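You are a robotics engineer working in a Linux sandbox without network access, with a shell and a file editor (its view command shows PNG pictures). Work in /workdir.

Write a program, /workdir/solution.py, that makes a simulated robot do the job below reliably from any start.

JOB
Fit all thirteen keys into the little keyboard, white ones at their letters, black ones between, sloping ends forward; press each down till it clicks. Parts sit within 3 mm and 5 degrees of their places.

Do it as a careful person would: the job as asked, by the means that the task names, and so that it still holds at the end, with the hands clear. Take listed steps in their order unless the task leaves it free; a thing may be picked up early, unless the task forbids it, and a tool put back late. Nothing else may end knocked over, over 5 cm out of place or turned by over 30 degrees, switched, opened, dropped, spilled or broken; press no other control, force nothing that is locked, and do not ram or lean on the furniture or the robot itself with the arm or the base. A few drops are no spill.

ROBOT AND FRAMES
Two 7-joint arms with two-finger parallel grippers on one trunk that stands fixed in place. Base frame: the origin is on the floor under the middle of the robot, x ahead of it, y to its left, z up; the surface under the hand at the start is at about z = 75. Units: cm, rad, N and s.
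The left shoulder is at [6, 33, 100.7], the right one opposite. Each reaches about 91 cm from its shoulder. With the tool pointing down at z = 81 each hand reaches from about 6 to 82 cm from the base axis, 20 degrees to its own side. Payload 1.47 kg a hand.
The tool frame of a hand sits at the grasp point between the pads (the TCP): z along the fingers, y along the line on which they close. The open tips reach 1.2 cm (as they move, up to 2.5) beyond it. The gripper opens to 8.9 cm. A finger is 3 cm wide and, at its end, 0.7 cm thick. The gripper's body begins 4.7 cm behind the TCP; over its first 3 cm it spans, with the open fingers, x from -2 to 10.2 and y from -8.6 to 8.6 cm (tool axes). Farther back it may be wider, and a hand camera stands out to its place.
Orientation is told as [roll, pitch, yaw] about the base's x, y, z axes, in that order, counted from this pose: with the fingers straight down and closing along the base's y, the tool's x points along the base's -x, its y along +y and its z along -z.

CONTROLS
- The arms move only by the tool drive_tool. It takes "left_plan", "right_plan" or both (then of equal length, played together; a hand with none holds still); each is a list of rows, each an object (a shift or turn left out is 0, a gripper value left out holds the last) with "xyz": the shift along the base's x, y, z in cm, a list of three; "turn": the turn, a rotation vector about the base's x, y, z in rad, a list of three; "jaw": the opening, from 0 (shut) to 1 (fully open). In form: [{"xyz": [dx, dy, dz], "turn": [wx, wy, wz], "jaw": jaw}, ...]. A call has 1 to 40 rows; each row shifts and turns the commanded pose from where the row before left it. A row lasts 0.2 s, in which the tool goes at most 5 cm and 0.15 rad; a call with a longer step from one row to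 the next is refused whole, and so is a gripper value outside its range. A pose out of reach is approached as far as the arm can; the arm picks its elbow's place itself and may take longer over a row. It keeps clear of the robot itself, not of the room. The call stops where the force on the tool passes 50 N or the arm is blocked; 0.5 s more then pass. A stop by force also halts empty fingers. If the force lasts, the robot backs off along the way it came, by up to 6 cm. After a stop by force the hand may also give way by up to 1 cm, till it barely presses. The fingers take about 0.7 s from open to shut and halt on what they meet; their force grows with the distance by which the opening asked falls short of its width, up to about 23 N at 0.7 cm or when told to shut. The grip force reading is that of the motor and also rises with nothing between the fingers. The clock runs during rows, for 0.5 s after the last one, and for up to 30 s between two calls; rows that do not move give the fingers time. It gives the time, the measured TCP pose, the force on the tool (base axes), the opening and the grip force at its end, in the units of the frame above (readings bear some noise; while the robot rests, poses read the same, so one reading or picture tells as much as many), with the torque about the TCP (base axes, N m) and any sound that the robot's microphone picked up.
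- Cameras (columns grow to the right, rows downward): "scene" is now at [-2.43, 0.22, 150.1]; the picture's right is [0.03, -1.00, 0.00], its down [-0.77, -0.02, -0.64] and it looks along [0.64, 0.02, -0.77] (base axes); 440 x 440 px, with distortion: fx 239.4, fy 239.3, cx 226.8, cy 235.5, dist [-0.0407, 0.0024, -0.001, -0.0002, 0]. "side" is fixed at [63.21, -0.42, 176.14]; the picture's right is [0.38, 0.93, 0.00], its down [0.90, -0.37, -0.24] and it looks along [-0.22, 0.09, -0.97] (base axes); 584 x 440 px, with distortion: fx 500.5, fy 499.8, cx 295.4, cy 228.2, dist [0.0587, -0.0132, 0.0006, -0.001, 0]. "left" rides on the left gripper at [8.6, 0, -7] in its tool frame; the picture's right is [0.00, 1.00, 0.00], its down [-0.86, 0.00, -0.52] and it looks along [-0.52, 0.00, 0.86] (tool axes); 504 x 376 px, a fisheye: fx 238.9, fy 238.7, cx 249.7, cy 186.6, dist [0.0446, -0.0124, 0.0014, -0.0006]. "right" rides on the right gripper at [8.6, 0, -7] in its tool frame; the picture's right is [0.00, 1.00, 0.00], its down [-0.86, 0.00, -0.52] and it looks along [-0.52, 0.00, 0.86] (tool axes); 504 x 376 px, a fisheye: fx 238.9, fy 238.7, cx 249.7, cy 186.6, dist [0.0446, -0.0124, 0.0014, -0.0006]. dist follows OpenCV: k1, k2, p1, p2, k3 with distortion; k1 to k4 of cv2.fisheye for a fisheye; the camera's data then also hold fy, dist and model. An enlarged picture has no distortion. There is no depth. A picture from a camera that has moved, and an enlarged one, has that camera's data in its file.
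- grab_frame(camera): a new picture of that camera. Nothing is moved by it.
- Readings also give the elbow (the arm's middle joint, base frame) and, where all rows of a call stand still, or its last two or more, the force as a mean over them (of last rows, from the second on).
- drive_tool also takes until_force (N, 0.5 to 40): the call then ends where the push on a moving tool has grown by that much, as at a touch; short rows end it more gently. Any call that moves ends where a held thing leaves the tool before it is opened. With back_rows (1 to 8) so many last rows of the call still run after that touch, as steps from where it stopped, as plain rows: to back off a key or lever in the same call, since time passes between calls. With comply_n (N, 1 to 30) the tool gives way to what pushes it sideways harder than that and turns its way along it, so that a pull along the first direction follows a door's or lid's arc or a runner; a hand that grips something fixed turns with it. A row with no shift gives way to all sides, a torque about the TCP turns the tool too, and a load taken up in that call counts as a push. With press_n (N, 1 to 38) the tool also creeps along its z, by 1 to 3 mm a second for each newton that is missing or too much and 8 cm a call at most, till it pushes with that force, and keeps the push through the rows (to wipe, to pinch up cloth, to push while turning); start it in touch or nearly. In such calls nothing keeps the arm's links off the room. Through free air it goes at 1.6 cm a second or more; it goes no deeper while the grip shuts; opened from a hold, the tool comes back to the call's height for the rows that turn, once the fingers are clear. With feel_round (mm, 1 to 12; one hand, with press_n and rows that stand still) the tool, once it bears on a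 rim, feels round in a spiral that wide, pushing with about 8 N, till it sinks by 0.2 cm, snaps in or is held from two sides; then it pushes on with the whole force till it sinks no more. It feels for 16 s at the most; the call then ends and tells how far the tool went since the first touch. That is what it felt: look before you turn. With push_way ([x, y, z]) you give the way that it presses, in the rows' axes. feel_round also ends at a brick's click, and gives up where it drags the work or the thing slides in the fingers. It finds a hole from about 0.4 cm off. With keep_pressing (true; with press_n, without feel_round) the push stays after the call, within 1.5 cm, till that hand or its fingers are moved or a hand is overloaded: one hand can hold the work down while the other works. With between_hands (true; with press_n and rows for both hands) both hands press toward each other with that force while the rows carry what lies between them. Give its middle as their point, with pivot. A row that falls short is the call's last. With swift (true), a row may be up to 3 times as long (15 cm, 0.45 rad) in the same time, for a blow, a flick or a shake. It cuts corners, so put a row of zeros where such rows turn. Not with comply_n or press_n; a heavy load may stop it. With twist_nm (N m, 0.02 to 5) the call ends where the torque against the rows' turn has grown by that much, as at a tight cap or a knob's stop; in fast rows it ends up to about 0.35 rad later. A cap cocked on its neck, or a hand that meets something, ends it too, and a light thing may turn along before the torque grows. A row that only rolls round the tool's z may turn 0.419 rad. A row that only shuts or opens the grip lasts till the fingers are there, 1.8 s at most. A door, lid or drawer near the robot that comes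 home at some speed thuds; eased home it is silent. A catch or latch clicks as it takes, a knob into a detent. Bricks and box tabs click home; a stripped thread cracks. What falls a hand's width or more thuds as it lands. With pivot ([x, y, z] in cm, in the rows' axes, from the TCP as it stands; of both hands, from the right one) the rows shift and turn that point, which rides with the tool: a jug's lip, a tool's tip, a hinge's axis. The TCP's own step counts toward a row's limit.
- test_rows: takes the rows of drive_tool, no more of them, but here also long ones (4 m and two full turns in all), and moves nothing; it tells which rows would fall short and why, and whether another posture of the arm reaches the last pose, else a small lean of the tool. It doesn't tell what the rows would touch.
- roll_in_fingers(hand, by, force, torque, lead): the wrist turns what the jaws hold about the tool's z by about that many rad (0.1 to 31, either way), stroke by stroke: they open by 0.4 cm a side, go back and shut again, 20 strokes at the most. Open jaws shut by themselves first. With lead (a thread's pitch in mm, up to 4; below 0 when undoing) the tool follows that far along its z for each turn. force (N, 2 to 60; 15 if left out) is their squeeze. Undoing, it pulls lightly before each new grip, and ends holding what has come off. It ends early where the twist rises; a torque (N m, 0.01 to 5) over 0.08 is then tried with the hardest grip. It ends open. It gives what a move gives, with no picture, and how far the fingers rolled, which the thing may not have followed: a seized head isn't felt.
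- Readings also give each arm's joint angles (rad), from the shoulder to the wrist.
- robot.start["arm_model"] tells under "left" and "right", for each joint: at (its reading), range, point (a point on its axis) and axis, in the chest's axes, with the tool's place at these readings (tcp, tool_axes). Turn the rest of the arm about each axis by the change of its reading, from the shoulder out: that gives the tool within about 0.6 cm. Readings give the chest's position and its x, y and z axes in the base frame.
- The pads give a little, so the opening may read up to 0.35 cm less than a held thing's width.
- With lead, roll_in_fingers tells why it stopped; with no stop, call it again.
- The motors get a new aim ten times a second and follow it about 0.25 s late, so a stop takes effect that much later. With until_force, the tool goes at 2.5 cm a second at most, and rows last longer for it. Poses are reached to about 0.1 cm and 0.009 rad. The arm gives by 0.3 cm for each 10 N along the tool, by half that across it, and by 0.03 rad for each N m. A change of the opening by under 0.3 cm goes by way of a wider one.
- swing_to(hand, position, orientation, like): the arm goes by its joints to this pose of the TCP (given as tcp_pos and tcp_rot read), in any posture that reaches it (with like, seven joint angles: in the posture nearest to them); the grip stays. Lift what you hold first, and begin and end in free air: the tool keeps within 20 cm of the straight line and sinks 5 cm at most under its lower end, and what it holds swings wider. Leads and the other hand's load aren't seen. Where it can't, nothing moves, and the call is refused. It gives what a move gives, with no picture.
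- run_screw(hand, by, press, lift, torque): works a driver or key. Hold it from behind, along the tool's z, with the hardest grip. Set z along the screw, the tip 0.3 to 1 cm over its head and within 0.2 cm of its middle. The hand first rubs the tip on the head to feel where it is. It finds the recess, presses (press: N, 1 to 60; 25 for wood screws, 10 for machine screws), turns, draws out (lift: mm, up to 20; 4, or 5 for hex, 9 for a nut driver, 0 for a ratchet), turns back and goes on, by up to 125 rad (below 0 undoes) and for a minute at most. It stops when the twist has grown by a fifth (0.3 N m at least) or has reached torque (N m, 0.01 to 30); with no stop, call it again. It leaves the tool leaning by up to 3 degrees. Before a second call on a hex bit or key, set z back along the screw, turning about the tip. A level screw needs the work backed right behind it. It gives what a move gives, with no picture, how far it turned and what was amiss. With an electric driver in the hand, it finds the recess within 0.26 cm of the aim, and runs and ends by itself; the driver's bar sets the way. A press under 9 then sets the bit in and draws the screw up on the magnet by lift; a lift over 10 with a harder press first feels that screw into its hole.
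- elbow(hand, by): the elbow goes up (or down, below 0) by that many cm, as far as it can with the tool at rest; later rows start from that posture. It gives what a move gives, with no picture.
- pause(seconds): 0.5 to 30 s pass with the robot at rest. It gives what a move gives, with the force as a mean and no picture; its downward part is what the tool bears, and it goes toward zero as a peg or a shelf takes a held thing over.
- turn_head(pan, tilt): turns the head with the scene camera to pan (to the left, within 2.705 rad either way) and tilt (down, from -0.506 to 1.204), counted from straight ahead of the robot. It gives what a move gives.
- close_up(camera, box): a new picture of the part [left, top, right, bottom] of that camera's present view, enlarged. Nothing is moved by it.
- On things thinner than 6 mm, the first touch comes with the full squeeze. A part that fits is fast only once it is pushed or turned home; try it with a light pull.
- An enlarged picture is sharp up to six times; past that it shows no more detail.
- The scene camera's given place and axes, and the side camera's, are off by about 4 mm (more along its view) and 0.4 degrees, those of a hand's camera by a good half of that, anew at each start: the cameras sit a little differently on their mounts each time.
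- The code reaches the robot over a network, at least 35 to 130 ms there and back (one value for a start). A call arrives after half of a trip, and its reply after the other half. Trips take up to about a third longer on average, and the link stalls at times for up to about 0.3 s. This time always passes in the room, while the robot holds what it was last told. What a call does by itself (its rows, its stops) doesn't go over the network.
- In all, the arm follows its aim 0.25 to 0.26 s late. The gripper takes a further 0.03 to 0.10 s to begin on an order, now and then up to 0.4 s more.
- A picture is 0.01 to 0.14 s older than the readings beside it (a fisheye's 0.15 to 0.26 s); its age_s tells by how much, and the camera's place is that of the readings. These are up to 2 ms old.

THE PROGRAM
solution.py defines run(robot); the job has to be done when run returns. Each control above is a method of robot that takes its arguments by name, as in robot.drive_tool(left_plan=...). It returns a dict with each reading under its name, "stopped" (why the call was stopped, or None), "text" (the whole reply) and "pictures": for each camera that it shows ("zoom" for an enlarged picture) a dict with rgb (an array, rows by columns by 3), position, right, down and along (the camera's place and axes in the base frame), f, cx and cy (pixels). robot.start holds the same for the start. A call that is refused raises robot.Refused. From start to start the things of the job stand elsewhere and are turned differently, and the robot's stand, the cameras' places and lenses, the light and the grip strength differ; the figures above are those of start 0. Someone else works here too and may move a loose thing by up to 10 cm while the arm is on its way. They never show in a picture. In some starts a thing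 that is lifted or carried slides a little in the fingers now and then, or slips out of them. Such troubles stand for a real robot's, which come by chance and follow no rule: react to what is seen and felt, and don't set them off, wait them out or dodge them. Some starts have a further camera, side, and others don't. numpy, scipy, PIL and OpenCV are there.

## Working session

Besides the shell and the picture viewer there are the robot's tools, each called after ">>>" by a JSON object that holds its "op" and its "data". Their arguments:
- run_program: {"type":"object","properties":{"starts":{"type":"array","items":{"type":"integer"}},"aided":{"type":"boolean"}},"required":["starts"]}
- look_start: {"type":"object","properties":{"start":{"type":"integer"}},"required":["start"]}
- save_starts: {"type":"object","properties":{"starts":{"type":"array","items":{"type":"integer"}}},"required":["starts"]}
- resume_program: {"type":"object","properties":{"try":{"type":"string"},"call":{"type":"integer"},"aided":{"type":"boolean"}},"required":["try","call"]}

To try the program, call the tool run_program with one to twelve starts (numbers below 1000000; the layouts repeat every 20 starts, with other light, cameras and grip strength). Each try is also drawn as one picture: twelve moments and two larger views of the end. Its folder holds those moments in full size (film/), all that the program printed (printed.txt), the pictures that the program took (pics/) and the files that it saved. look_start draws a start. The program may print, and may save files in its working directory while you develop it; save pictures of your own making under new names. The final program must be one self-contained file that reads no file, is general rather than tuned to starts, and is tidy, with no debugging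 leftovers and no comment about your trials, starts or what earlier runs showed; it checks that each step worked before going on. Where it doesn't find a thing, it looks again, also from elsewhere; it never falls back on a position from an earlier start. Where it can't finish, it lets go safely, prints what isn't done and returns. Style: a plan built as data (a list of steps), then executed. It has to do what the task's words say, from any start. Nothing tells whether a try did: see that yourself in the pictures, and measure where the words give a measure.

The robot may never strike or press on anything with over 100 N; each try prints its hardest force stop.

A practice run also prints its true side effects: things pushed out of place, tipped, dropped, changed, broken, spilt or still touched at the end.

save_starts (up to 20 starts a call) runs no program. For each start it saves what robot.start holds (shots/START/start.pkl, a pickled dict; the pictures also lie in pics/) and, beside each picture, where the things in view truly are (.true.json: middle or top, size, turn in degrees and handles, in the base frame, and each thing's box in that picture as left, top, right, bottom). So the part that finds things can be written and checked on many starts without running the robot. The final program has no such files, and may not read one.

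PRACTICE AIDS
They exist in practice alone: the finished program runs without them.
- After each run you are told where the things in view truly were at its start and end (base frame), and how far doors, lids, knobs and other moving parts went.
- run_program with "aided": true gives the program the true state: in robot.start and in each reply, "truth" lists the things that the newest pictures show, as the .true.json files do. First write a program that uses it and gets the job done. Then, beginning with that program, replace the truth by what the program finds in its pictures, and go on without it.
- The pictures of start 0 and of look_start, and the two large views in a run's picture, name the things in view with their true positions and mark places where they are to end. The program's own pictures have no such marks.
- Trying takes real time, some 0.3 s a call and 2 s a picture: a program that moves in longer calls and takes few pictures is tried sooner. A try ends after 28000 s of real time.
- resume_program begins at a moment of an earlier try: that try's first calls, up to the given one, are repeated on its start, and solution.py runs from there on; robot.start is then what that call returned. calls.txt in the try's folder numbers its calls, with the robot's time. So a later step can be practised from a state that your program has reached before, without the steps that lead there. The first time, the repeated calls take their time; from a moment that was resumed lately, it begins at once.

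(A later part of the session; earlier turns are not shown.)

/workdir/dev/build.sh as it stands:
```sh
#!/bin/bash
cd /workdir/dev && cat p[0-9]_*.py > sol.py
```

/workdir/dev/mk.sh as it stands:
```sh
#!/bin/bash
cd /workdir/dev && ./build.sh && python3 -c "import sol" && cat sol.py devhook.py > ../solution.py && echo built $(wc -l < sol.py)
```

```bash
cd /workdir && cat dev/p4_hand.py dev/p5_job.py
```

```text
# ------------------------------------------------------------------------------------------ hands

class Trouble(Exception):
    """A step did not work out."""


HANGING = np.diag([-1.0, 1.0, -1.0, 1.0])        # the tool at roll, pitch and yaw zero
MAX_REACH = 70.5                                 # from the shoulder, level, with the tool down
STILL = {'xyz': [0, 0, 0]}


def heading(tool):
    return np.arctan2(-tool[1, 0], -tool[0, 0])


class Hand:
    def __init__(self, robot, name):
        self.robot, self.name = robot, name
        self.side = 1 if name == 'left' else -1
        self.shoulder = np.array([6, 33 * self.side])
        self.read(robot.start)
        self.aim = self.tool                     # where the commands so far should have led
        self.first_view = View(robot.start['pictures'][name])
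        self.camera = inverse(self.tool) @ self.first_view.given
        self.mount = np.eye(4)
        self.note = None                         # the key in the fingers
        self.hold = None                         # its pose in the tool's axes
        self.clicked = False

    def read(self, reply):
        turn = Rotation.from_euler('xyz', reply[self.name + '_tcp_rot']).as_rotvec()
        self.tool = pose(reply[self.name + '_tcp_pos'], turn) @ HANGING
        self.opening = reply[self.name + '_gripper_width']
        self.force = np.array(reply[self.name + '_wrist_force'])
        self.joints = np.array(reply[self.name + '_joint angles'])

    def reach(self, tool):
        return np.linalg.norm(tool[:2, 3] - self.shoulder)

    def bearing(self, point):
        return np.arctan2(point[1] - self.shoulder[1], point[0] - self.shoulder[0])

    def spin_to(self, target):
        """The turn about the vertical that leads to a pose and keeps the last joint within its range."""
        def twist(tool):
            return self.side * (heading(tool) - self.bearing(tool[:2, 3]))

        now = self.joints[6] + 2.9 + wrapped(twist(self.aim) - self.joints[6] - 2.9)
        options = [wrapped(twist(target)) + turns for turns in (0, 2 * np.pi)]
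        then = min((option for option in options if -0.3 <= option <= 6.05), key=lambda option: abs(option - now))
        return self.side * (then - now) + self.bearing(target[:2, 3]) - self.bearing(self.aim[:2, 3])

    def drive(self, rows, **options):
        """Play rows; tells whether they ran to their end."""
        for first in range(0, len(rows), 40):
            reply = self.robot.drive_tool(**{self.name + '_plan': rows[first:first + 40]}, **options)
            self.read(reply)
            self.clicked |= any(line.startswith('heard') and ('snap' in line or 'click' in line)
                                for line in reply['text'].splitlines())
            if reply['stopped']:
                return False
        return True

    def move(self, target, step=4.0, opening=None, spin=None, **options):
        """Go straight to a pose, by at most `step` cm a row; tells whether the tool got there."""
        shift = target[:3, 3] - self.aim[:3, 3]
        if spin is None:
            spin = wrapped(heading(target) - heading(self.aim))
        tilt = turn_between(self.aim, level(0, 0, 0, -spin) @ target)
        count = max(np.linalg.norm(shift) / step, (abs(spin) + np.linalg.norm(tilt)) / 0.14, 1)
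        eased = count > 2 and step > 1
        paces = np.r_[0.5, np.ones(int(count)), 0.5, 0.2] if eased else np.ones(int(np.ceil(count)))
        shares = np.r_[0, np.cumsum(paces)] / paces.sum()
        poses = [level(0, 0, 0, spin * share) @ pose(turn=tilt * share) for share in shares]
        rows = [{'xyz': (shift * share).tolist(), 'turn': turn_between(before, after).tolist()}
                for share, before, after in zip(np.diff(shares), poses, poses[1:])]
        if opening is not None:
            rows[0]['jaw'] = opening / FULL_OPENING
        finished = self.drive(rows + [STILL], **options)
        miss, twist = self.tool[:3, 3] - target[:3, 3], turn_between(target, self.tool)
        arrived = finished and np.linalg.norm(miss) < 0.5 and np.linalg.norm(twist) < 0.04
        self.aim = self.tool
        if arrived:
            self.aim = pose(turn=0.4 * twist) @ target
            self.aim[:3, 3] = target[:3, 3] + 0.4 * miss
        if self.note and self.opening < 0.6:
            self.note = None
            raise Trouble('the key slipped out of the fingers')
        return arrived

    def settle(self, target, tolerance=0.07):
        """Go to a pose nearby and correct what the readings show to be left."""
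        for _ in range(3):
            self.move(target, 1.0)
            if (np.abs(self.tool[:3, 3] - target[:3, 3]) < (tolerance, tolerance, 0.12)).all() \
                    and abs(turn_between(self.tool, target)[2]) < 0.007:
                break

    def set_fingers(self, opening):
        self.drive([{'jaw': opening / FULL_OPENING}, STILL])

    def look(self, points=None):
        """A picture from the hand's camera, enlarged on the given points if there are any."""
        if points is None:
            picture = self.robot.grab_frame(camera=self.name)['pictures'][self.name]
        else:
            pixels = self.first_view.project(points, self.tool @ self.camera @ self.mount)
            size = np.array(self.first_view.rgb.shape[1::-1])
            low = np.clip(pixels.min(0) - 16, 0, size - 60)
            high = np.clip(pixels.max(0) + 16, low + 60, size)
            box = [int(value) for value in (*low, *high)]
            picture = self.robot.close_up(camera=self.name, box=box)['pictures']['zoom']
        return View(picture, self.mount, [(gripper_shape(self.opening), self.tool)])

    def viewpoint(self, point, distance, yaw, roll=0.0, pitch=0.0):
        """The tool's pose from which the camera sees a point in the middle of its free field."""
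        tool = level(0, 0, 0, yaw) @ pose(turn=(roll, pitch, 0)) @ HANGING
        sight = self.camera[:3, 3] + distance * np.array([-np.sin(0.22), 0, np.cos(0.22)])
        return pose(point - tool[:3, :3] @ sight) @ tool


# -------------------------------------------------------------------------------------------- job

SURFACE = 75.5                                   # the rough height of the work surface
CARRY_Z = 5.7                                    # above the board: clear of all keys and the keyboard
ALONG_KEY = level(0, 0, 0, np.pi / 2) @ HANGING  # the tool in a key's axes, camera over its front
PEG_FIELD = [(x, y, 2.5) for x in (-9.3, 9.3) for y in (-1.6, 13.4)]


def key_size(note):
    """The width where the key is gripped, and its height."""
    return (1.24, 2.9) if note in BLACKS else (LANE_WIDTH[note] - 0.1, 1.8)


def bar_of(note, placed):
    return placed @ pose((0, middle_of(KEY_SHAPES[note])[1], 0))


class Job:
    def __init__(self, robot):
        self.robot = robot
        self.hands = {name: Hand(robot, name) for name in ('left', 'right')}
        self.keyboard = None                     # its pose
        self.board = None                        # its outline
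        self.seated = set()
        self.body = keyboard_shape(self.seated)
        self.loose = {}                          # the poses of the keys that lie about, by note
        self.stale = True                        # whether those need a new survey

    # ---- getting about

    @property
    def floor(self):
        return SURFACE if self.keyboard is None else self.keyboard[2, 3]

    def park(self, hand):
        spot = np.array([33, 45 * hand.side, self.floor + 22])
        if np.linalg.norm(hand.tool[:3, 3] - spot) > 5:
            self.rise(hand)
            target = level(*spot, hand.bearing(spot) + 0.6 * hand.side) @ HANGING
            hand.move(target, 4.8, spin=hand.spin_to(target))

    def rise(self, hand):
        """Lift the fingers, and what they hold, clear of everything on the board."""
        lowest = carry(hand.tool, [(0, 0, TIP + 0.8)])[0, 2]
        if hand.note:
            lowest = carry(hand.tool @ hand.hold, KEY_SHAPES[hand.note].corners)[:, 2].min()
        if lowest < self.floor + CARRY_Z - 0.9:
            hand.move(lifted(hand.aim, self.floor + CARRY_Z - lowest), 1.5)

    def travel(self, hand, target, opening=None):
        """Make room, then go to a pose above the board; tells whether the hand got there."""
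        for other in self.hands.values():
            if other is not hand and np.linalg.norm(other.tool[:2, 3] - target[:2, 3]) < 38:
                self.park(other)
        self.rise(hand)
        return hand.move(target, 3.0 if hand.note else 4.8, opening, hand.spin_to(target))

    def nearest_hand(self, point):
        return min(self.hands.values(), key=lambda hand: hand.reach(pose(point)))

    def overview(self, point, distance=32):
        hand = self.nearest_hand(point)
        self.travel(hand, hand.viewpoint(point, distance, 0.0, pitch=0.14), 0.0)
        return hand.look()

    # ---- the keyboard

    def locate_keyboard(self):
        """Find the keyboard in the first pictures, else from further viewpoints, and then the board."""
        stations = [np.array([x, y, self.floor]) for x in (48, 62, 34) for y in (-12, 12)]
        first = []
        if self.keyboard is None:
            first = [View(self.robot.start['pictures'][name]) for name in ('scene', 'left', 'right')]
            around, radius = np.array([50, 0, SURFACE]), 32
        else:
            around, radius = carry(self.keyboard, (0, 8.5, 0)), 14
            stations.insert(0, around)
        for view in itertools.chain(first, map(self.overview, stations)):
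            score, guess = spot_keyboard(view, self.body, around, radius)
            if score > 0.45 and self.confirm_keyboard(guess):
                break
        else:
            raise Trouble('the keyboard was not found')
        if self.board is None:
            points = [board_points(view, self.keyboard) for view in first + [view]]
            outline = rectangle(self.keyboard, *CASE_OUTLINE)
            self.board = cv2.convexHull(np.vstack([outline, *points]).astype(np.float32))

    def keyboard_view(self, hand, keyboard, twist, roll):
        centre = carry(keyboard, (0, 6, 2))
        self.travel(hand, hand.viewpoint(centre, 20, hand.bearing(centre) + twist * hand.side, roll), 0.0)
        return hand.look(carry(keyboard, PEG_FIELD))

    def confirm_keyboard(self, guess):
        """Measure the keyboard from close by."""
        view = self.keyboard_view(self.nearest_hand(guess[:3, 3]), guess, 0.5, 0.0)
        _, guess = spot_keyboard(view, self.body, carry(guess, (0, 8.5, 0)), 3)
        doubt = 1.0 if self.keyboard is None else 0.0
        placed, support = refine([view], self.body, guess, (1, 1, doubt, 0, 0, 0.05), (0.6, 0.4, 0.2, 0.1))
        if support > 0.55:
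            self.keyboard = placed
        return support > 0.55

    def calibrate(self, name):
        """Work out from three views of the keyboard how a camera truly sits on its hand."""
        hand = self.hands[name]
        views = [self.keyboard_view(hand, self.keyboard, twist, roll)
                 for twist, roll in ((1.9, 0.0), (0.5, 0.4 * hand.side), (0.5, -0.4 * hand.side))]

        def arrange(x, view):
            return view.given @ pose(x[:3], x[3:6]), self.keyboard @ level(*x[6:])

        spread = [0.5] * 3 + [0.01] * 3 + [1, 1, 1, 0.02]
        x, support = adjust(views, self.body, arrange, spread, (0.7, 0.5, 0.3, 0.15, 0.1))
        if support < 0.6:
            self.locate_keyboard()
            raise Trouble('the views of the keyboard do not agree')
        hand.mount, self.keyboard = pose(x[:3], x[3:6]), self.keyboard @ level(*x[6:])

    # ---- the loose keys

    def scenery(self, without=None):
        return [(self.body, self.keyboard)] + [(KEY_SHAPES[note], placed) for note, placed in self.loose.items()
                                               if note != without]

    def sight_keys(self, view, centre, notes, margin, found):
        """Add to `found` the keys in a view, each as a dict of note: (score, pose)."""
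        ground = board_colour(view, self.keyboard, CASE_OUTLINE)
        if ground is None:
            return
        for white, seen in ((True, view), (False, shadowless(view, ground))):
            kinds = [note for note in notes if (note in WHITES) == white]
            for bar in spot_bars(view, pose(centre), 28, white, ground) if kinds else ():
                taken = [footprint(KEY_SHAPES[note], fits[note][1])
                         for fits in found for note in [max(fits, key=lambda note: fits[note][0])]]
                taken.append(footprint(self.body, self.keyboard))
                if depth_inside(self.board, bar[:2, 3]) < -margin \
                        or any(depth_inside(polygon, bar[:2, 3]) > -0.5 for polygon in taken):
                    continue
                if white:
                    fits = {note: read_key([seen], note, bar)[0] for note in kinds}
                else:
                    fits = dict.fromkeys(kinds, read_key([seen], kinds[0], bar)[0])
                if max(score for score, _ in fits.values()) > (0.75 if white else 0.6):
                    found.append(fits)

    def survey(self):
        """Find and name all the keys that are not yet in the keyboard."""
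        notes = [note for note in NOTES if note not in self.seated]
        low, high = self.board.min(0)[0], self.board.max(0)[0]
        rounds = [(0, [(0.5, 0.25), (0.5, 0.75)]), (3, [(0.7, 0.85), (0.7, 0.5), (0.7, 0.15)]),
                  (12, [(0.2, 0.1), (0.2, 0.5), (0.2, 0.9)])]
        found = []
        for margin, stations in rounds:
            for station in stations:
                centre = np.r_[low + (high - low) * station, self.floor]
                self.sight_keys(self.overview(centre), centre, notes, margin, found)
            if len(found) >= len(notes):
                break
        merits = np.array([[self.merit(note, *fits[note]) if note in fits else 0 for note in notes] for fits in found])
        pairs = zip(*linear_sum_assignment(merits.reshape(-1, len(notes)), maximize=True))
        self.loose = {notes[j]: found[i][notes[j]][1] for i, j in pairs if merits[i, j] > 0.5}
        self.stale = False

    def merit(self, note, score, placed):
        """A key's score; black keys are all alike, so the way to their seat settles which goes where."""
        way = np.linalg.norm(placed[:2, 3] - (self.keyboard @ seat(note))[:2, 3])
        return score - 2e-5 * way ** 2 * (note in BLACKS)

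    def grip_depth(self, note):
        """How far the fingertips reach down a key: little where one will stand over a seated neighbour."""
        if note in BLACKS:
            return 1.35
        index = NOTES.index(note)
        beside = set(NOTES[max(index - 1, 0):index + 2]) & self.seated
        return 0.62 if beside else 1.15

    def grasp(self, note, along=None):
        """The tool's pose in a key's axes."""
        if along is None:
            along = 4.5 if note in BLACKS else 8.3
        return pose((0, along, key_size(note)[1] - self.grip_depth(note) + TIP)) @ ALONG_KEY

    def above(self, tool):
        return lifted(tool, self.floor + CARRY_Z + TIP + 0.3 - tool[2, 3])

    def choose_hand(self, note):
        """The hand that reaches both the key and its seat, else the one that best reaches the key."""
        def strain(hand, *places):
            return max(hand.reach(placed @ self.grasp(note)) for placed in places)

        places = (self.loose[note], self.keyboard @ seat(note))
        able = [hand for hand in self.hands.values() if strain(hand, *places) <= MAX_REACH]
        return min(able or self.hands.values(), key=lambda hand: strain(hand, places[0]))

    def inspect(self, hand, note):
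        """Look at a loose key from just above, till it is sure which it is and where its front lies."""
        views, width = [], key_size(note)[0]
        for _ in range(4):
            placed = self.loose[note]
            if not self.travel(hand, self.above(placed @ self.grasp(note)), width + 2.2):
                raise Trouble('the hand did not get above the key')
            bar = bar_of(note, placed)
            view = hand.look(carry(bar @ pose((0, -8.5 if note in WHITES else -6, 0)), [
                (x, y, z) for x in (-2.5, 2.5) for y in (0, 17 if note in WHITES else 12) for z in (0, 2)]))
            if note in WHITES:
                fits = {other: read_key([view], other, bar, self.scenery(note))[0]
                        for other in self.loose if other in WHITES}
                seen = max(fits, key=lambda other: fits[other][0])
                (score, placed), sure = fits[seen], True
            else:
                views.append(shadowless(view, board_colour(view, bar, (-1, 1, -5, 5))))
                (score, placed), (rival, _) = read_key(views, note, bar, self.scenery(note))
                seen, sure = note, score - rival > 0.15
            if score < 0.65:
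                raise Trouble('the key is not where it was')
            self.loose[note] = self.loose[seen]
            self.loose[seen] = placed
            facing = abs(wrapped(heading(placed @ ALONG_KEY) - heading(hand.tool))) < 0.2
            if seen != note:
                return False
            if sure and facing:
                return True
            if facing:
                self.loose[note] = bar_of(note, placed) @ level(0, 0, 0, np.pi) @ inverse(bar_of(note, np.eye(4)))
        raise Trouble('the front of the key could not be told')

    def room_to_grip(self, note):
        """Where along the key, and how far opened, the fingers come down clear of other things."""
        placed, width = self.loose[note], key_size(note)[0]
        obstacles = [(footprint(shape, at), 0.9 * (shape is self.body)) for shape, at in self.scenery(note)]
        for play, along in itertools.product((0.6, 0.3), (4.5, 3.5, 5.5) if note in BLACKS else (8.3, 9.5, 10.7)):
            half = width / 2 + play + FINGER_THICKNESS + 0.1
            if not any(overlap(rectangle(placed, -half - more, half + more, along - 1.7, along + 1.7), polygon)
                       for polygon, more in obstacles):
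                return along, width + 2 * play
        raise Trouble('there is no room for the fingers beside the key')

    def pick(self, hand, note):
        along, opening = self.room_to_grip(note)
        placed, (width, height) = self.loose[note], key_size(note)
        target = placed @ self.grasp(note, along)
        hand.move(lifted(target, 3.6 - height + self.grip_depth(note)), 1.0, opening)
        if not hand.move(target, 0.4, until_force=6):
            raise Trouble('the fingers met something on the way down')
        if abs(hand.tool[2, 3] - target[2, 3]) > 0.08:
            hand.move(target, 0.4)
        hand.set_fingers(0)
        if abs(hand.opening - width) > 0.35:
            hand.set_fingers(opening)
            raise Trouble('the fingers did not close on the key')
        _, along, height = carry(inverse(placed), hand.tool[:3, 3])
        hand.note, hand.hold = note, inverse(pose((0, along, height)) @ ALONG_KEY)
        del self.loose[note]

    def free_spot(self, note, hands):
        """The nearest pose on the board with room round it, where the given hands reach the key."""
        low, high = self.board.min(0)[0], self.board.max(0)[0]
        obstacles = [footprint(shape, placed) for shape, placed in self.scenery(note)]
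        length = 2 * middle_of(KEY_SHAPES[note])[1]
        spots = [level(x, y, self.floor, yaw) @ pose((0, -length / 2, 0)) for yaw in np.arange(4) * np.pi / 2
                 for x in np.arange(low[0], high[0], 1.5) for y in np.arange(low[1], high[1], 1.5)]
        now = hands[0].tool
        spots.sort(key=lambda spot: np.linalg.norm((spot @ self.grasp(note) - now)[:2, 3])
                   + 5 * abs(wrapped(heading(spot @ ALONG_KEY) - heading(now))))
        for spot in spots:
            if all(hand.reach(spot @ self.grasp(note)) < MAX_REACH - 2 for hand in hands) \
                    and min(depth_inside(self.board, corner) for corner in rectangle(spot, -1, 1, 0, length)) > 1 \
                    and not any(overlap(rectangle(spot, -3, 3, -1, length + 1), polygon) for polygon in obstacles):
                return spot
        return None

    def set_down(self, hand, also_for=None):
        """Stand the held key on a free part of the board."""
        note = hand.note
        spot = self.free_spot(note, [hand, also_for or hand]) if also_for else None
        if spot is None:
            spot = self.free_spot(note, [hand])
        if spot is None:
            raise Trouble('there is no free place on the board')
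        target = spot @ inverse(hand.hold)
        self.travel(hand, lifted(target, CARRY_Z))
        hand.move(lifted(target, 1.5), 1.5, until_force=3)
        hand.move(lifted(target, -0.4), 0.2, until_force=2.5)
        self.loose[note] = spot
        self.let_go(hand, 0.5)

    def let_go(self, hand, play):
        note, hand.note = hand.note, None
        hand.set_fingers(key_size(note)[0] + 2 * play)

    # ---- fitting

    def measure_both(self, hand):
        """Measure the held key and the keyboard in the same pictures; tells whether the keyboard is there."""
        note, shape = hand.note, KEY_SHAPES[hand.note]
        key = hand.tool @ hand.hold
        views = [hand.look(), hand.look(carry(key, shape.corners + 1.2 * np.sign(shape.corners - middle_of(shape))))]
        keyboard, support = refine(views, self.body, self.keyboard, (0.5, 0.5, 0.03, 0, 0, 0.03),
                                   (0.5, 0.25, 0.12, 0.08), [(shape, key)])
        if support < 0.55:
            return False
        self.keyboard = keyboard
        spread = (0.05, 0.4, 0.2, 0.04, 0.005, 0.008) if note in WHITES else (0.03, 0.2, 0.03, 0.005, 0.003, 0.004)
        key, support = refine(views, shape, key, spread, (0.5, 0.25, 0.12, 0.08), [(self.body, keyboard)])
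        if support > 0.5:
            hand.hold = inverse(hand.tool) @ key
        return True

    def over_seat(self, hand, height, shift=(0, 0)):
        """The tool's pose that holds the key's base at a height over its seat."""
        return self.keyboard @ pose((*shift, height - SEAT_Z)) @ seat(hand.note) @ inverse(hand.hold)

    def key_height(self, hand):
        return carry(inverse(self.keyboard) @ hand.tool @ hand.hold, KEY_SHAPES[hand.note].corners)[:, 2].min()

    def insert(self, hand):
        """Lower the held key onto its pegs; where it meets an edge, measure again and try a little aside."""
        note = hand.note
        white = note in WHITES
        if not self.travel(hand, self.over_seat(hand, CARRY_Z, (0, 0 if white else -1.2))):
            raise Trouble('the hand did not get above the seat')
        goal = 2.75 if white else 2.62
        for shift in ((0, 0), (0, 0), (0.08, 0.05), (-0.08, 0.05), (0, -0.1), (0, 0.15), (0.15, 0), (-0.15, 0)):
            if not self.measure_both(hand):
                raise Trouble('the keyboard is not where it was')
            if white:
                index = WHITES.index(note)
                left, right = (bool(self.seated & set(side)) for side in (WHITES[:index][-1:], WHITES[index + 1:][:1]))
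                clear = (shift[0] + 0.2 * (left - right), shift[1] - 0.1)
                hand.move(self.over_seat(hand, HOUSING_TOP + 0.4, clear), 1.0)
                passed = hand.move(self.over_seat(hand, PEG_TOP + 0.3, clear), 0.25, until_force=3.5)
                if passed:
                    hand.settle(self.over_seat(hand, PEG_TOP + 0.2, shift))
            else:
                hand.move(self.over_seat(hand, HOUSING_TOP + 0.6, shift), 1.0)
                hand.settle(self.over_seat(hand, HOUSING_TOP + 0.15, shift))
                passed = True
            for _ in range(3 * passed):
                before = self.key_height(hand)
                hand.move(self.over_seat(hand, goal, shift), 0.15, until_force=4)
                if self.key_height(hand) < goal + 0.17:
                    return
                if self.key_height(hand) > before - 0.1:
                    break
            hand.move(self.over_seat(hand, HOUSING_TOP + 0.7, shift), 0.5)
        raise Trouble('the key does not go onto its pegs')

    def press(self, hand, note):
        """Press a key that stands on its pegs down with the shut fingertips, till it clicks."""
        top = key_size(note)[1]
        middle, span = (4.525, 2.5) if note in BLACKS else (7.4, 3.0)
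        for along, force in ((0, 12), (0, 18), (span, 15), (-span, 15), (0, 22)):
            touch = self.keyboard @ seat(note) @ pose((0, middle + along, top + TIP)) @ ALONG_KEY
            hand.move(lifted(hand.aim, touch[2, 3] + 1.6 - hand.aim[2, 3]), 1.0)
            hand.move(lifted(touch, 1.5), 1.0, 0.0)
            hand.move(lifted(touch, -2.2), 0.25, until_force=force)
            if hand.clicked and abs(hand.tool[2, 3] - touch[2, 3]) < 0.5:
                return True
        return False

    def fit(self, note):
        """Take one key from where it lies to its seat."""
        for _ in range(6):
            if self.stale or note not in self.loose:
                self.survey()
            if note not in self.loose:
                raise Trouble('the key was not found')
            hand = self.choose_hand(note)
            if not self.inspect(hand, note):
                continue
            self.pick(hand, note)
            if hand.reach(self.over_seat(hand, CARRY_Z)) <= MAX_REACH:
                break
            self.set_down(hand, next(other for other in self.hands.values() if other is not hand))
        else:
            raise Trouble('no hand gets the key to its seat')
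        hand.clicked = False
        self.insert(hand)
        self.let_go(hand, 0.3)
        if not self.press(hand, note):
            raise Trouble('the key did not click')
        self.seated.add(note)
        self.body = keyboard_shape(self.seated)

    def recover(self):
        """After trouble: put down what is held and look afresh."""
        self.stale = True
        for hand in self.hands.values():
            if hand.note:
                self.set_down(hand)
        if self.keyboard is not None:
            self.locate_keyboard()

    def withdraw(self):
        for hand in self.hands.values():
            self.park(hand)


PLAN = [(Job.locate_keyboard,), (Job.calibrate, 'right'), (Job.calibrate, 'left'), (Job.survey,),
        *[(Job.fit, note) for note in WHITES + BLACKS], (Job.withdraw,)]
ATTEMPTS = 3


def run(robot):
    job = Job(robot)
    for action, *arguments in PLAN:
        for attempt in range(ATTEMPTS):
            try:
                if attempt:
                    job.recover()
                action(job, *arguments)
                break
            except Trouble as trouble:
                print(action.__name__, *arguments, '-', trouble)
        else:
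            break
    missing = [note for note in NOTES if note not in job.seated]
    print('Not done: ' + ', '.join(missing) if missing else 'All thirteen keys are in and have clicked.')
```

```bash
cd /workdir && dev/mk.sh
```

```text
built 1083
```

>>> {"op": "run_program", "data": {"starts": [0]}}

```text
start 0: the program ran to its end; ended at 376 s after 224 calls; force stops 0; side effects: none; picture: runs/006_start0/film.png
truly, at the start (base frame, cm): little keyboard middle [49.8, 3.0, 77.8], turned -90.0 degrees; long piano key middle [43.6, -24.0, 76.7], turned -86.0 degrees; long piano key middle [43.6, 24.5, 76.7], turned -93.0 degrees; long piano key middle [43.6, -13.0, 76.7], turned -88.0 degrees; long piano key middle [45.2, 35.7, 76.7], turned 96.0 degrees; long piano key middle [43.6, -29.5, 76.7], turned -92.0 degrees; long piano key middle [43.6, 19.0, 76.7], turned -92.0 degrees; long piano key middle [43.6, 30.0, 76.7], turned -89.0 degrees; long piano key middle [43.6, -18.5, 76.7], turned -93.0 degrees; short piano key middle [58.5, 30.0, 77.2], turned -85.0 degrees; short piano key middle [58.5, -14.5, 77.2], turned -94.0 degrees; short piano key middle [58.5, 20.5, 77.2], turned -96.0 degrees; short piano key middle [58.5, -19.5, 77.2], turned -87.0 degrees; short piano key middle [58.5, -24.5, 77.2], turned -92.0 degrees; work board middle [49.3, 3.0, 75.4], turned -90.0 degrees; tumbler middle [76.0, -25.0, 79.6], turned -90.0 degrees
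truly, at the end (base frame, cm): little keyboard middle [49.8, 3.0, 77.8], turned -90.0 degrees; long piano key middle [48.3, 11.2, 78.8], turned -90.0 degrees; long piano key middle [48.3, 8.9, 78.8], turned -90.0 degrees; long piano key middle [48.3, 6.5, 78.8], turned -90.0 degrees; long piano key middle [48.3, 4.2, 78.8], turned -90.0 degrees; long piano key middle [48.3, 1.8, 78.8], turned -90.0 degrees; long piano key middle [48.3, -0.5, 78.8], turned -90.0 degrees; long piano key middle [48.3, -2.9, 78.8], turned -90.0 degrees; long piano key middle [48.3, -5.2, 78.8], turned -90.0 degrees; short piano key middle [58.5, 30.0, 77.2], turned -85.0 degrees; short piano key middle [58.5, -14.5, 77.2], turned -94.0 degrees; short piano key middle [58.5, 20.5, 77.2], turned -96.0 degrees; short piano key middle [58.5, -19.5, 77.2], turned -87.0 degrees; short piano key middle [58.5, -24.5, 77.2], turned -92.0 degrees; usb stick middle [72.5, 44.5, 75.4], turned -20.0 degrees; usb stick middle [77.8, 43.2, 75.4], turned -6.0 degrees
truly, parts that move: top c key turns from 0 (shut) to 3 (open) degrees: -0 at the start, -0 to -0 on the way, -0 at the end; highest b key turns from 0 (shut) to 3 (open) degrees: -0 at the start, -0 to -0 on the way, -0 at the end
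fit C# - the front of the key could not be told
fit C# - the front of the key could not be told
fit C# - the key is not where it was
Not done: C#, D#, F#, G#, A#
robot time 376.1 calls 224 pics 50 real 650 cpu 10
```

View /workdir/runs/006_start0/film.png

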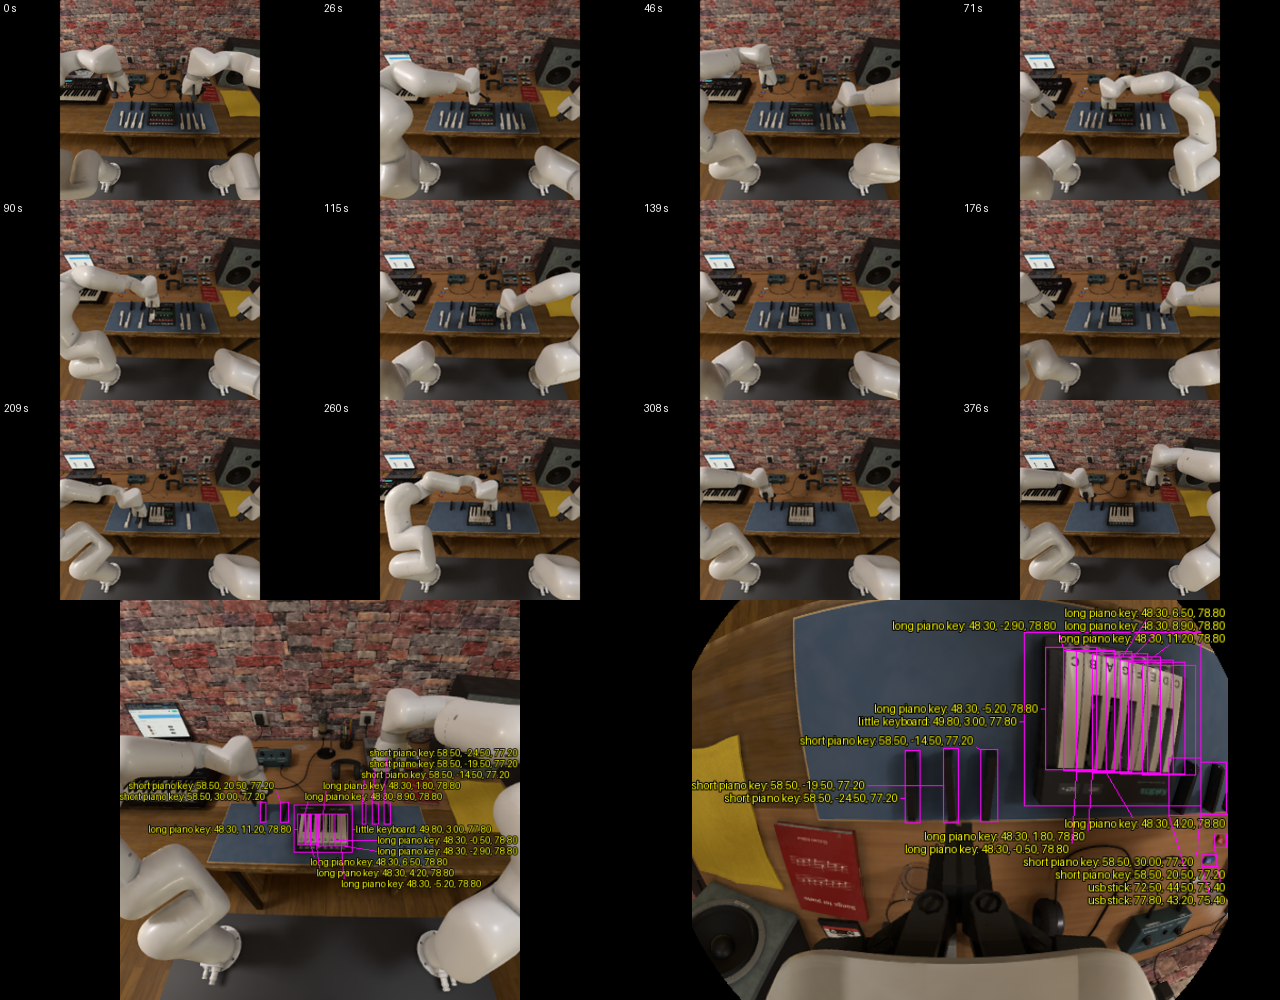

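```bash
cd /workdir && wc runs/006_start0/log.txt && cut -c1-220 runs/006_start0/log.txt | head -90
```

```text
  289  5809 33809 runs/006_start0/log.txt
[  0   0.0] STEP locate_keyboard
[  1   3.8]   r move<park<travel 11 [33.08, -44.89, 97.69] [0.004, 0.003, -1.017] F [-0.6, -0.1, -0.1] T [-0.01, 0.02, -0.01] w 8.88 q7 -1.927 el 121
[  2   6.1]   l move<travel<keyboard_view 9 [52.18, 2.55, 89.92] [-0.004, 0.003, -0.115] F [-0.6, 0.4, 0.0] T [-0.03, -0.01, 0.01] w 0.0 q7 -2.957 el 125
[  3   6.1]   pic 1 [109, 0, 378, 216] look<keyboard_view<confirm_keyboard
[  3   6.1]   fit confirm_keyboard<locate_keyboard<run body 1.0 [ 0.06  0.06  0.19  0.    0.   -0.01]
[  3   6.1] STEP calibrate right
[  4   9.6]   l move<park<travel 13 [33.09, 45.17, 97.88] [0.0, -0.003, 1.016] F [-0.1, -1.1, 0.3] T [0.02, 0.01, -0.04] w 0.0 q7 -1.929 el 120
[  5  12.8]   r move<travel<keyboard_view 13 [49.01, -0.92, 90.08] [-0.002, -0.002, -1.187] F [-1.0, -0.2, 0.0] T [0.04, 0.01, 0.02] w 0.0 q7 -1.478 el 127
[  6  12.8]   pic 2 [122, 0, 395, 239] look<keyboard_view<calibrate
[  7  16.6]   r move<travel<keyboard_view 16 [50.6, 8.5, 89.42] [-0.401, 0.002, 0.213] F [-0.8, 0.1, 0.1] T [0.01, 0.01, -0.03] w 0.0 q7 -2.539 el 117
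[  8  16.6]   pic 3 [142, 0, 414, 237] look<keyboard_view<calibrate
[  9  19.0]   r move<travel<keyboard_view 9 [52.44, -1.0, 89.36] [0.4, 0.0, 0.213] F [0.3, 1.0, 0.5] T [-0.05, 0.0, -0.01] w 0.0 q7 -3.058 el 127
[ 10  19.0]   pic 4 [111, 0, 368, 210] look<keyboard_view<calibrate
[ 10  19.0] mount [-0.    0.02 -0.43 -0.42 -0.19  0.55] kb [49.84  3.07 75.68]
[ 10  19.0] STEP calibrate left
[ 11  23.0]   r move<park<travel 15 [33.02, -45.1, 97.51] [-0.002, 0.002, -1.014] F [-0.6, -0.3, -0.7] T [0.04, 0.01, 0.0] w 0.0 q7 -2.611 el 128
[ 12  25.9]   l move<travel<keyboard_view 12 [48.71, 7.26, 90.19] [0.005, 0.003, 1.271] F [0.6, -0.5, 0.1] T [0.0, 0.01, 0.0] w 0.0 q7 -1.452 el 129
[ 13  25.9]   pic 5 [109, 0, 369, 235] look<keyboard_view<calibrate
[ 14  29.7]   l move<travel<keyboard_view 16 [51.03, -2.3, 89.27] [0.4, 0.0, -0.124] F [0.5, 0.5, 0.1] T [-0.02, -0.04, 0.02] w 0.0 q7 -2.531 el 121
[ 15  29.7]   pic 6 [91, 0, 354, 233] look<keyboard_view<calibrate
[ 16  32.3]   l move<travel<keyboard_view 9 [52.2, 7.48, 89.23] [-0.403, -0.002, -0.124] F [-0.1, -0.2, 0.6] T [0.02, -0.03, 0.0] w 0.0 q7 -3.063 el 128
[ 17  32.3]   pic 7 [131, 0, 382, 217] look<keyboard_view<calibrate
[ 17  32.3] mount [-0.05 -0.24 -0.15 -0.19  0.32  0.25] kb [49.72  2.92 75.7 ]
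[ 17  32.3] STEP survey
[ 18  36.1]   l move<park<travel 15 [32.97, 45.13, 97.65] [0.004, 0.0, 1.019] F [-0.5, 0.4, 0.3] T [0.03, 0.04, 0.02] w 0.0 q7 -2.74 el 127
[ 19  39.0]   r move<travel<overview 12 [54.5, -18.3, 99.72] [-0.003, 0.142, 0.0] F [0.9, -0.6, 0.7] T [0.02, -0.01, 0.01] w 0.0 q7 -2.798 el 128
[ 20  39.0]   pic 8  look<overview<survey
[ 21  43.0]   l move<travel<overview 12 [54.82, 24.4, 99.55] [0.003, 0.138, 0.004] F [0.6, -0.9, 0.4] T [0.02, 0.02, 0.0] w 0.0 q7 -2.873 el 128
[ 22  43.0]   pic 9  look<overview<survey
[ 22  43.0] {'high C': [43.6, -18.5, -162.3], 'G': [43.6, -29.3, -160.7], 'E': [43.6, -13.4, -153.2], 'C': [43.6, -23.5, -150.4], 'A#': [58.8, -24.5, 152.1], 'F#': [58.8, -14.5, 150.8], 'G#': [58.8, -19.5, 165.2], 'B': [
[ 22  43.0] STEP fit C
[ 23  45.8]   r move<travel<inspect 7 [44.9, -23.67, 84.09] [0.003, 0.0, 0.065] F [0.3, -0.2, 0.3] T [0.02, -0.01, 0.01] w 3.5 q7 -2.988 el 130
[ 24  45.8]   pic 10 [188, 19, 314, 277] look<inspect<fit
[ 24  45.8]   read high C [0.78, 0.4] [  36.64  -24.41   75.63 -150.08]
[ 24  45.8]   read G [0.66, 0.19] [  36.64  -24.29   75.64 -147.05]
[ 24  45.8]   read C [0.89, 0.2] [  36.61  -23.94   75.64 -150.25]
[ 24  45.8]   read F [0.61, 0.13] [  36.6   -23.89   75.64 -150.53]
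[ 25  47.4]   r move<pick<fit 4 [44.97, -23.37, 81.69] [0.003, 0.0, 0.065] F [-0.5, -0.3, 0.6] T [0.0, 0.02, -0.01] w 2.49 q7 -2.946 el 130
[ 26  49.8]   r move<pick<fit 9 [44.91, -23.37, 78.74] [0.003, 0.0, 0.065] F [0.4, 0.4, 0.0] T [0.0, -0.01, -0.01] w 2.49 q7 -2.894 el 129
[ 27  50.9]   r set_fingers<pick<fit 2 [44.91, -23.36, 78.75] [0.003, 0.002, 0.073] F [0.2, -0.7, 0.8] T [-0.01, 0.05, -0.01] w 1.33 q7 -2.904 el 129
[ 28  53.8]   l move<park<travel 12 [33.03, 44.86, 97.66] [0.0, -0.002, 1.016] F [0.6, -0.1, -0.1] T [0.01, 0.0, 0.01] w 0.0 q7 -2.745 el 127
[ 29  55.8]   r move<rise<travel 7 [44.95, -23.3, 84.46] [0.003, 0.0, 0.073] F [0.5, 0.0, -0.8] T [0.0, 0.02, 0.03] w 1.32 q7 -2.99 el 130
[ 30  59.3]   r move<travel<insert 15 [49.68, 11.76, 84.74] [0.001, -0.002, -0.002] F [-0.6, -0.9, 0.3] T [0.0, 0.0, 0.02] w 1.32 q7 -2.119 el 120
[ 31  59.3]   pic 11  look<measure_both<insert
[ 32  59.3]   pic 12 [136, 13, 326, 342] look<measure_both<insert
[ 32  59.3]   fit measure_both<insert<fit body 0.99 [-0.17  0.12  0.01  0.    0.   -0.02]
[ 32  59.3]   fit measure_both<insert<fit key 0.84 [-0.11  0.05 -0.04  0.49 -0.06 -0.07]
[ 33  60.8]   r move<insert<fit 3 [49.55, 11.75, 83.29] [0.001, -0.002, 0.0] F [-0.5, -0.3, -0.3] T [0.0, -0.01, -0.01] w 1.32 q7 -2.11 el 120
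[ 34  62.4]   r move<insert<fit 5 [49.44, 11.64, 82.32] [0.002, 0.007, 0.0] F [-0.3, 0.0, -0.2] T [0.0, -0.03, 0.01] w 1.32 q7 -2.112 el 119
[ 35  63.3]   r move<settle<insert 2 [49.65, 11.76, 82.21] [0.002, 0.007, 0.0] F [0.0, -0.6, 0.4] T [0.03, -0.01, 0.0] w 1.32 q7 -2.112 el 119
[ 36  64.3]   r move<settle<insert 2 [49.65, 11.76, 82.22] [0.002, 0.007, 0.0] F [-0.7, -0.3, -0.3] T [0.0, 0.02, 0.01] w 1.32 q7 -2.112 el 119
[ 37  65.2]   r move<settle<insert 2 [49.64, 11.66, 82.22] [-0.007, 0.005, 0.0] F [-0.8, -0.4, 0.3] T [-0.03, -0.01, 0.0] w 1.32 q7 -2.11 el 119
[ 38  67.1]   r move<insert<fit 6 [49.66, 11.63, 81.61] [-0.005, 0.004, 0.0] F [0.1, -0.1, 0.8] T [-0.02, -0.02, -0.01] w 1.32 q7 -2.108 el 119 stopped in row 6 (right hand): the force on the tool changed by as much as w
[ 39  68.4]   r set_fingers<let_go<fit 2 [49.65, 11.63, 81.62] [-0.005, 0.004, 0.0] F [-0.2, -0.8, 0.6] T [-0.03, -0.01, 0.02] w 1.83 q7 -2.108 el 119
[ 40  69.8]   r move<press<fit 4 [49.62, 11.76, 83.72] [-0.004, 0.004, 0.0] F [0.1, 0.0, 0.0] T [0.01, 0.03, 0.02] w 1.89 q7 -2.115 el 119
[ 41  70.7]   r move<press<fit 2 [48.64, 11.78, 83.62] [-0.004, 0.004, 0.0] F [-0.6, 0.2, 0.0] T [0.02, 0.01, 0.02] w 0.0 q7 -2.1 el 120
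[ 42  73.2]   r move<press<fit 16 [48.77, 11.8, 82.17] [-0.004, 0.002, 0.0] F [-0.2, 0.2, -0.2] T [-0.01, -0.03, 0.0] w 0.0 q7 -2.094 el 119 heard: snap stopped in row 10 (right hand): the force on the tool changed by as
[ 42  73.2] STEP fit D
[ 43  74.4]   r move<rise<park 3 [48.7, 11.71, 84.7] [-0.004, 0.002, 0.0] F [-0.2, -0.1, 0.3] T [-0.03, 0.04, 0.01] w 0.0 q7 -2.105 el 120
[ 44  78.2]   r move<park<travel 16 [33.06, -45.0, 97.69] [0.009, 0.0, -1.014] F [0.0, -0.4, -1.2] T [-0.01, -0.02, -0.04] w 0.0 q7 -2.529 el 127
[ 45  80.9]   l move<travel<inspect 11 [44.79, 24.19, 84.09] [0.0, 0.0, -0.054] F [-1.0, -0.1, -0.3] T [0.01, -0.05, -0.02] w 3.48 q7 -3.004 el 130
[ 46  80.9]   pic 13 [188, 23, 316, 282] look<inspect<fit
[ 46  80.9]   read G [0.66, 0.15] [  36.58   24.96   75.66 -164.23]
[ 46  80.9]   read D [0.86, 0.26] [  36.56   24.76   75.67 -162.35]
[ 47  82.5]   l move<pick<fit 4 [44.75, 24.25, 81.76] [0.0, 0.0, -0.053] F [0.5, -0.4, -1.0] T [-0.01, 0.0, 0.02] w 2.5 q7 -2.946 el 130
[ 48  84.8]   l move<pick<fit 9 [44.89, 24.34, 78.74] [0.0, 0.0, -0.053] F [-0.4, -0.1, -0.4] T [-0.03, -0.01, -0.03] w 2.5 q7 -2.85 el 129
[ 49  86.0]   l set_fingers<pick<fit 2 [44.89, 24.34, 78.74] [0.0, 0.0, -0.053] F [0.9, -0.7, -0.2] T [-0.04, 0.04, -0.02] w 1.35 q7 -2.85 el 129
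[ 50  87.9]   l move<rise<travel 7 [44.96, 24.23, 84.38] [0.0, -0.002, -0.053] F [-0.1, 0.1, 0.4] T [0.01, -0.04, 0.0] w 1.35 q7 -3.005 el 130
[ 51  90.2]   l move<travel<insert 9 [49.79, 9.13, 84.34] [-0.002, -0.002, -0.003] F [-0.3, -0.3, -0.1] T [0.03, 0.0, -0.02] w 1.31 q7 -2.409 el 127
[ 52  90.2]   pic 14  look<measure_both<insert
[ 53  90.2]   pic 15 [152, 21, 350, 349] look<measure_both<insert
[ 53  90.2]   fit measure_both<insert<fit body 0.97 [ 0.2  -0.13 -0.02  0.    0.   -0.09]
[ 53  90.2]   fit measure_both<insert<fit key 0.77 [ 0.08 -0.04 -0.1   0.37  0.28 -0.16]
[ 54  91.6]   l move<insert<fit 3 [49.51, 8.58, 83.31] [0.0, 0.005, 0.0] F [-0.2, -0.3, -0.4] T [0.01, 0.0, -0.01] w 1.31 q7 -2.379 el 127
[ 55  93.1]   l move<insert<fit 5 [49.53, 8.54, 82.41] [0.0, 0.005, 0.0] F [0.0, -0.1, -0.5] T [0.01, 0.01, 0.0] w 1.31 q7 -2.365 el 126
[ 56  94.1]   l move<settle<insert 2 [49.53, 8.84, 82.2] [0.0, 0.005, 0.002] F [0.2, -0.1, 0.0] T [0.02, -0.04, 0.02] w 1.31 q7 -2.368 el 126
[ 57  95.0]   l move<settle<insert 2 [49.54, 8.83, 82.21] [0.0, 0.005, 0.002] F [0.1, -0.7, -0.6] T [0.03, 0.02, -0.01] w 1.31 q7 -2.368 el 126
[ 58  96.0]   l move<settle<insert 2 [49.61, 8.78, 82.34] [-0.009, 0.005, 0.0] F [0.6, -0.3, 0.5] T [0.0, -0.03, -0.02] w 1.31 q7 -2.377 el 126
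[ 59  97.7]   l move<insert<fit 6 [49.62, 8.87, 81.69] [-0.009, 0.005, 0.001] F [0.4, 0.4, -0.5] T [-0.01, -0.03, 0.0] w 1.31 q7 -2.368 el 126
[ 60  98.9]   l set_fingers<let_go<fit 2 [49.62, 8.86, 81.68] [0.0, 0.005, 0.002] F [0.0, -1.0, -0.3] T [-0.01, -0.03, 0.02] w 1.89 q7 -2.361 el 126
[ 61 100.2]   l move<press<fit 4 [49.71, 8.91, 83.66] [0.0, 0.004, 0.002] F [0.3, 0.0, 0.2] T [0.0, 0.01, 0.01] w 1.89 q7 -2.391 el 127
[ 62 101.3]   l move<press<fit 3 [48.66, 8.84, 83.43] [0.0, -0.002, -0.003] F [0.7, 0.1, -0.2] T [-0.02, 0.04, -0.06] w 0.0 q7 -2.388 el 127
[ 63 103.8]   l move<press<fit 16 [48.59, 8.77, 82.15] [0.0, -0.002, -0.005] F [-0.5, 0.2, 0.6] T [0.01, -0.01, 0.02] w 0.0 q7 -2.365 el 127 heard: snap stopped in row 9 (left hand): the force on the tool changed by as m
[ 63 103.8] STEP fit E
[ 64 105.0]   l move<rise<park 3 [48.58, 8.8, 84.78] [0.0, -0.002, -0.003] F [0.8, 0.4, 0.1] T [-0.04, 0.0, 0.0] w 0.0 q7 -2.409 el 127
[ 65 107.9]   l move<park<travel 12 [33.13, 45.2, 97.68] [0.0, -0.004, 1.021] F [0.6, 0.6, 0.3] T [0.05, -0.02, 0.01] w 0.0 q7 -2.697 el 127
[ 66 110.7]   r move<travel<inspect 11 [45.1, -13.12, 84.37] [0.005, -0.004, 0.04] F [0.1, 0.2, 0.4] T [-0.03, -0.03, -0.01] w 3.48 q7 -2.684 el 129
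[ 67 110.7]   pic 16 [181, 15, 305, 272] look<inspect<fit
[ 67 110.7]   read high C [0.67, 0.25] [  36.75  -13.11   75.66 -153.57]
[ 67 110.7]   read E [0.92, 0.36] [  36.73  -13.59   75.68 -153.44]
```

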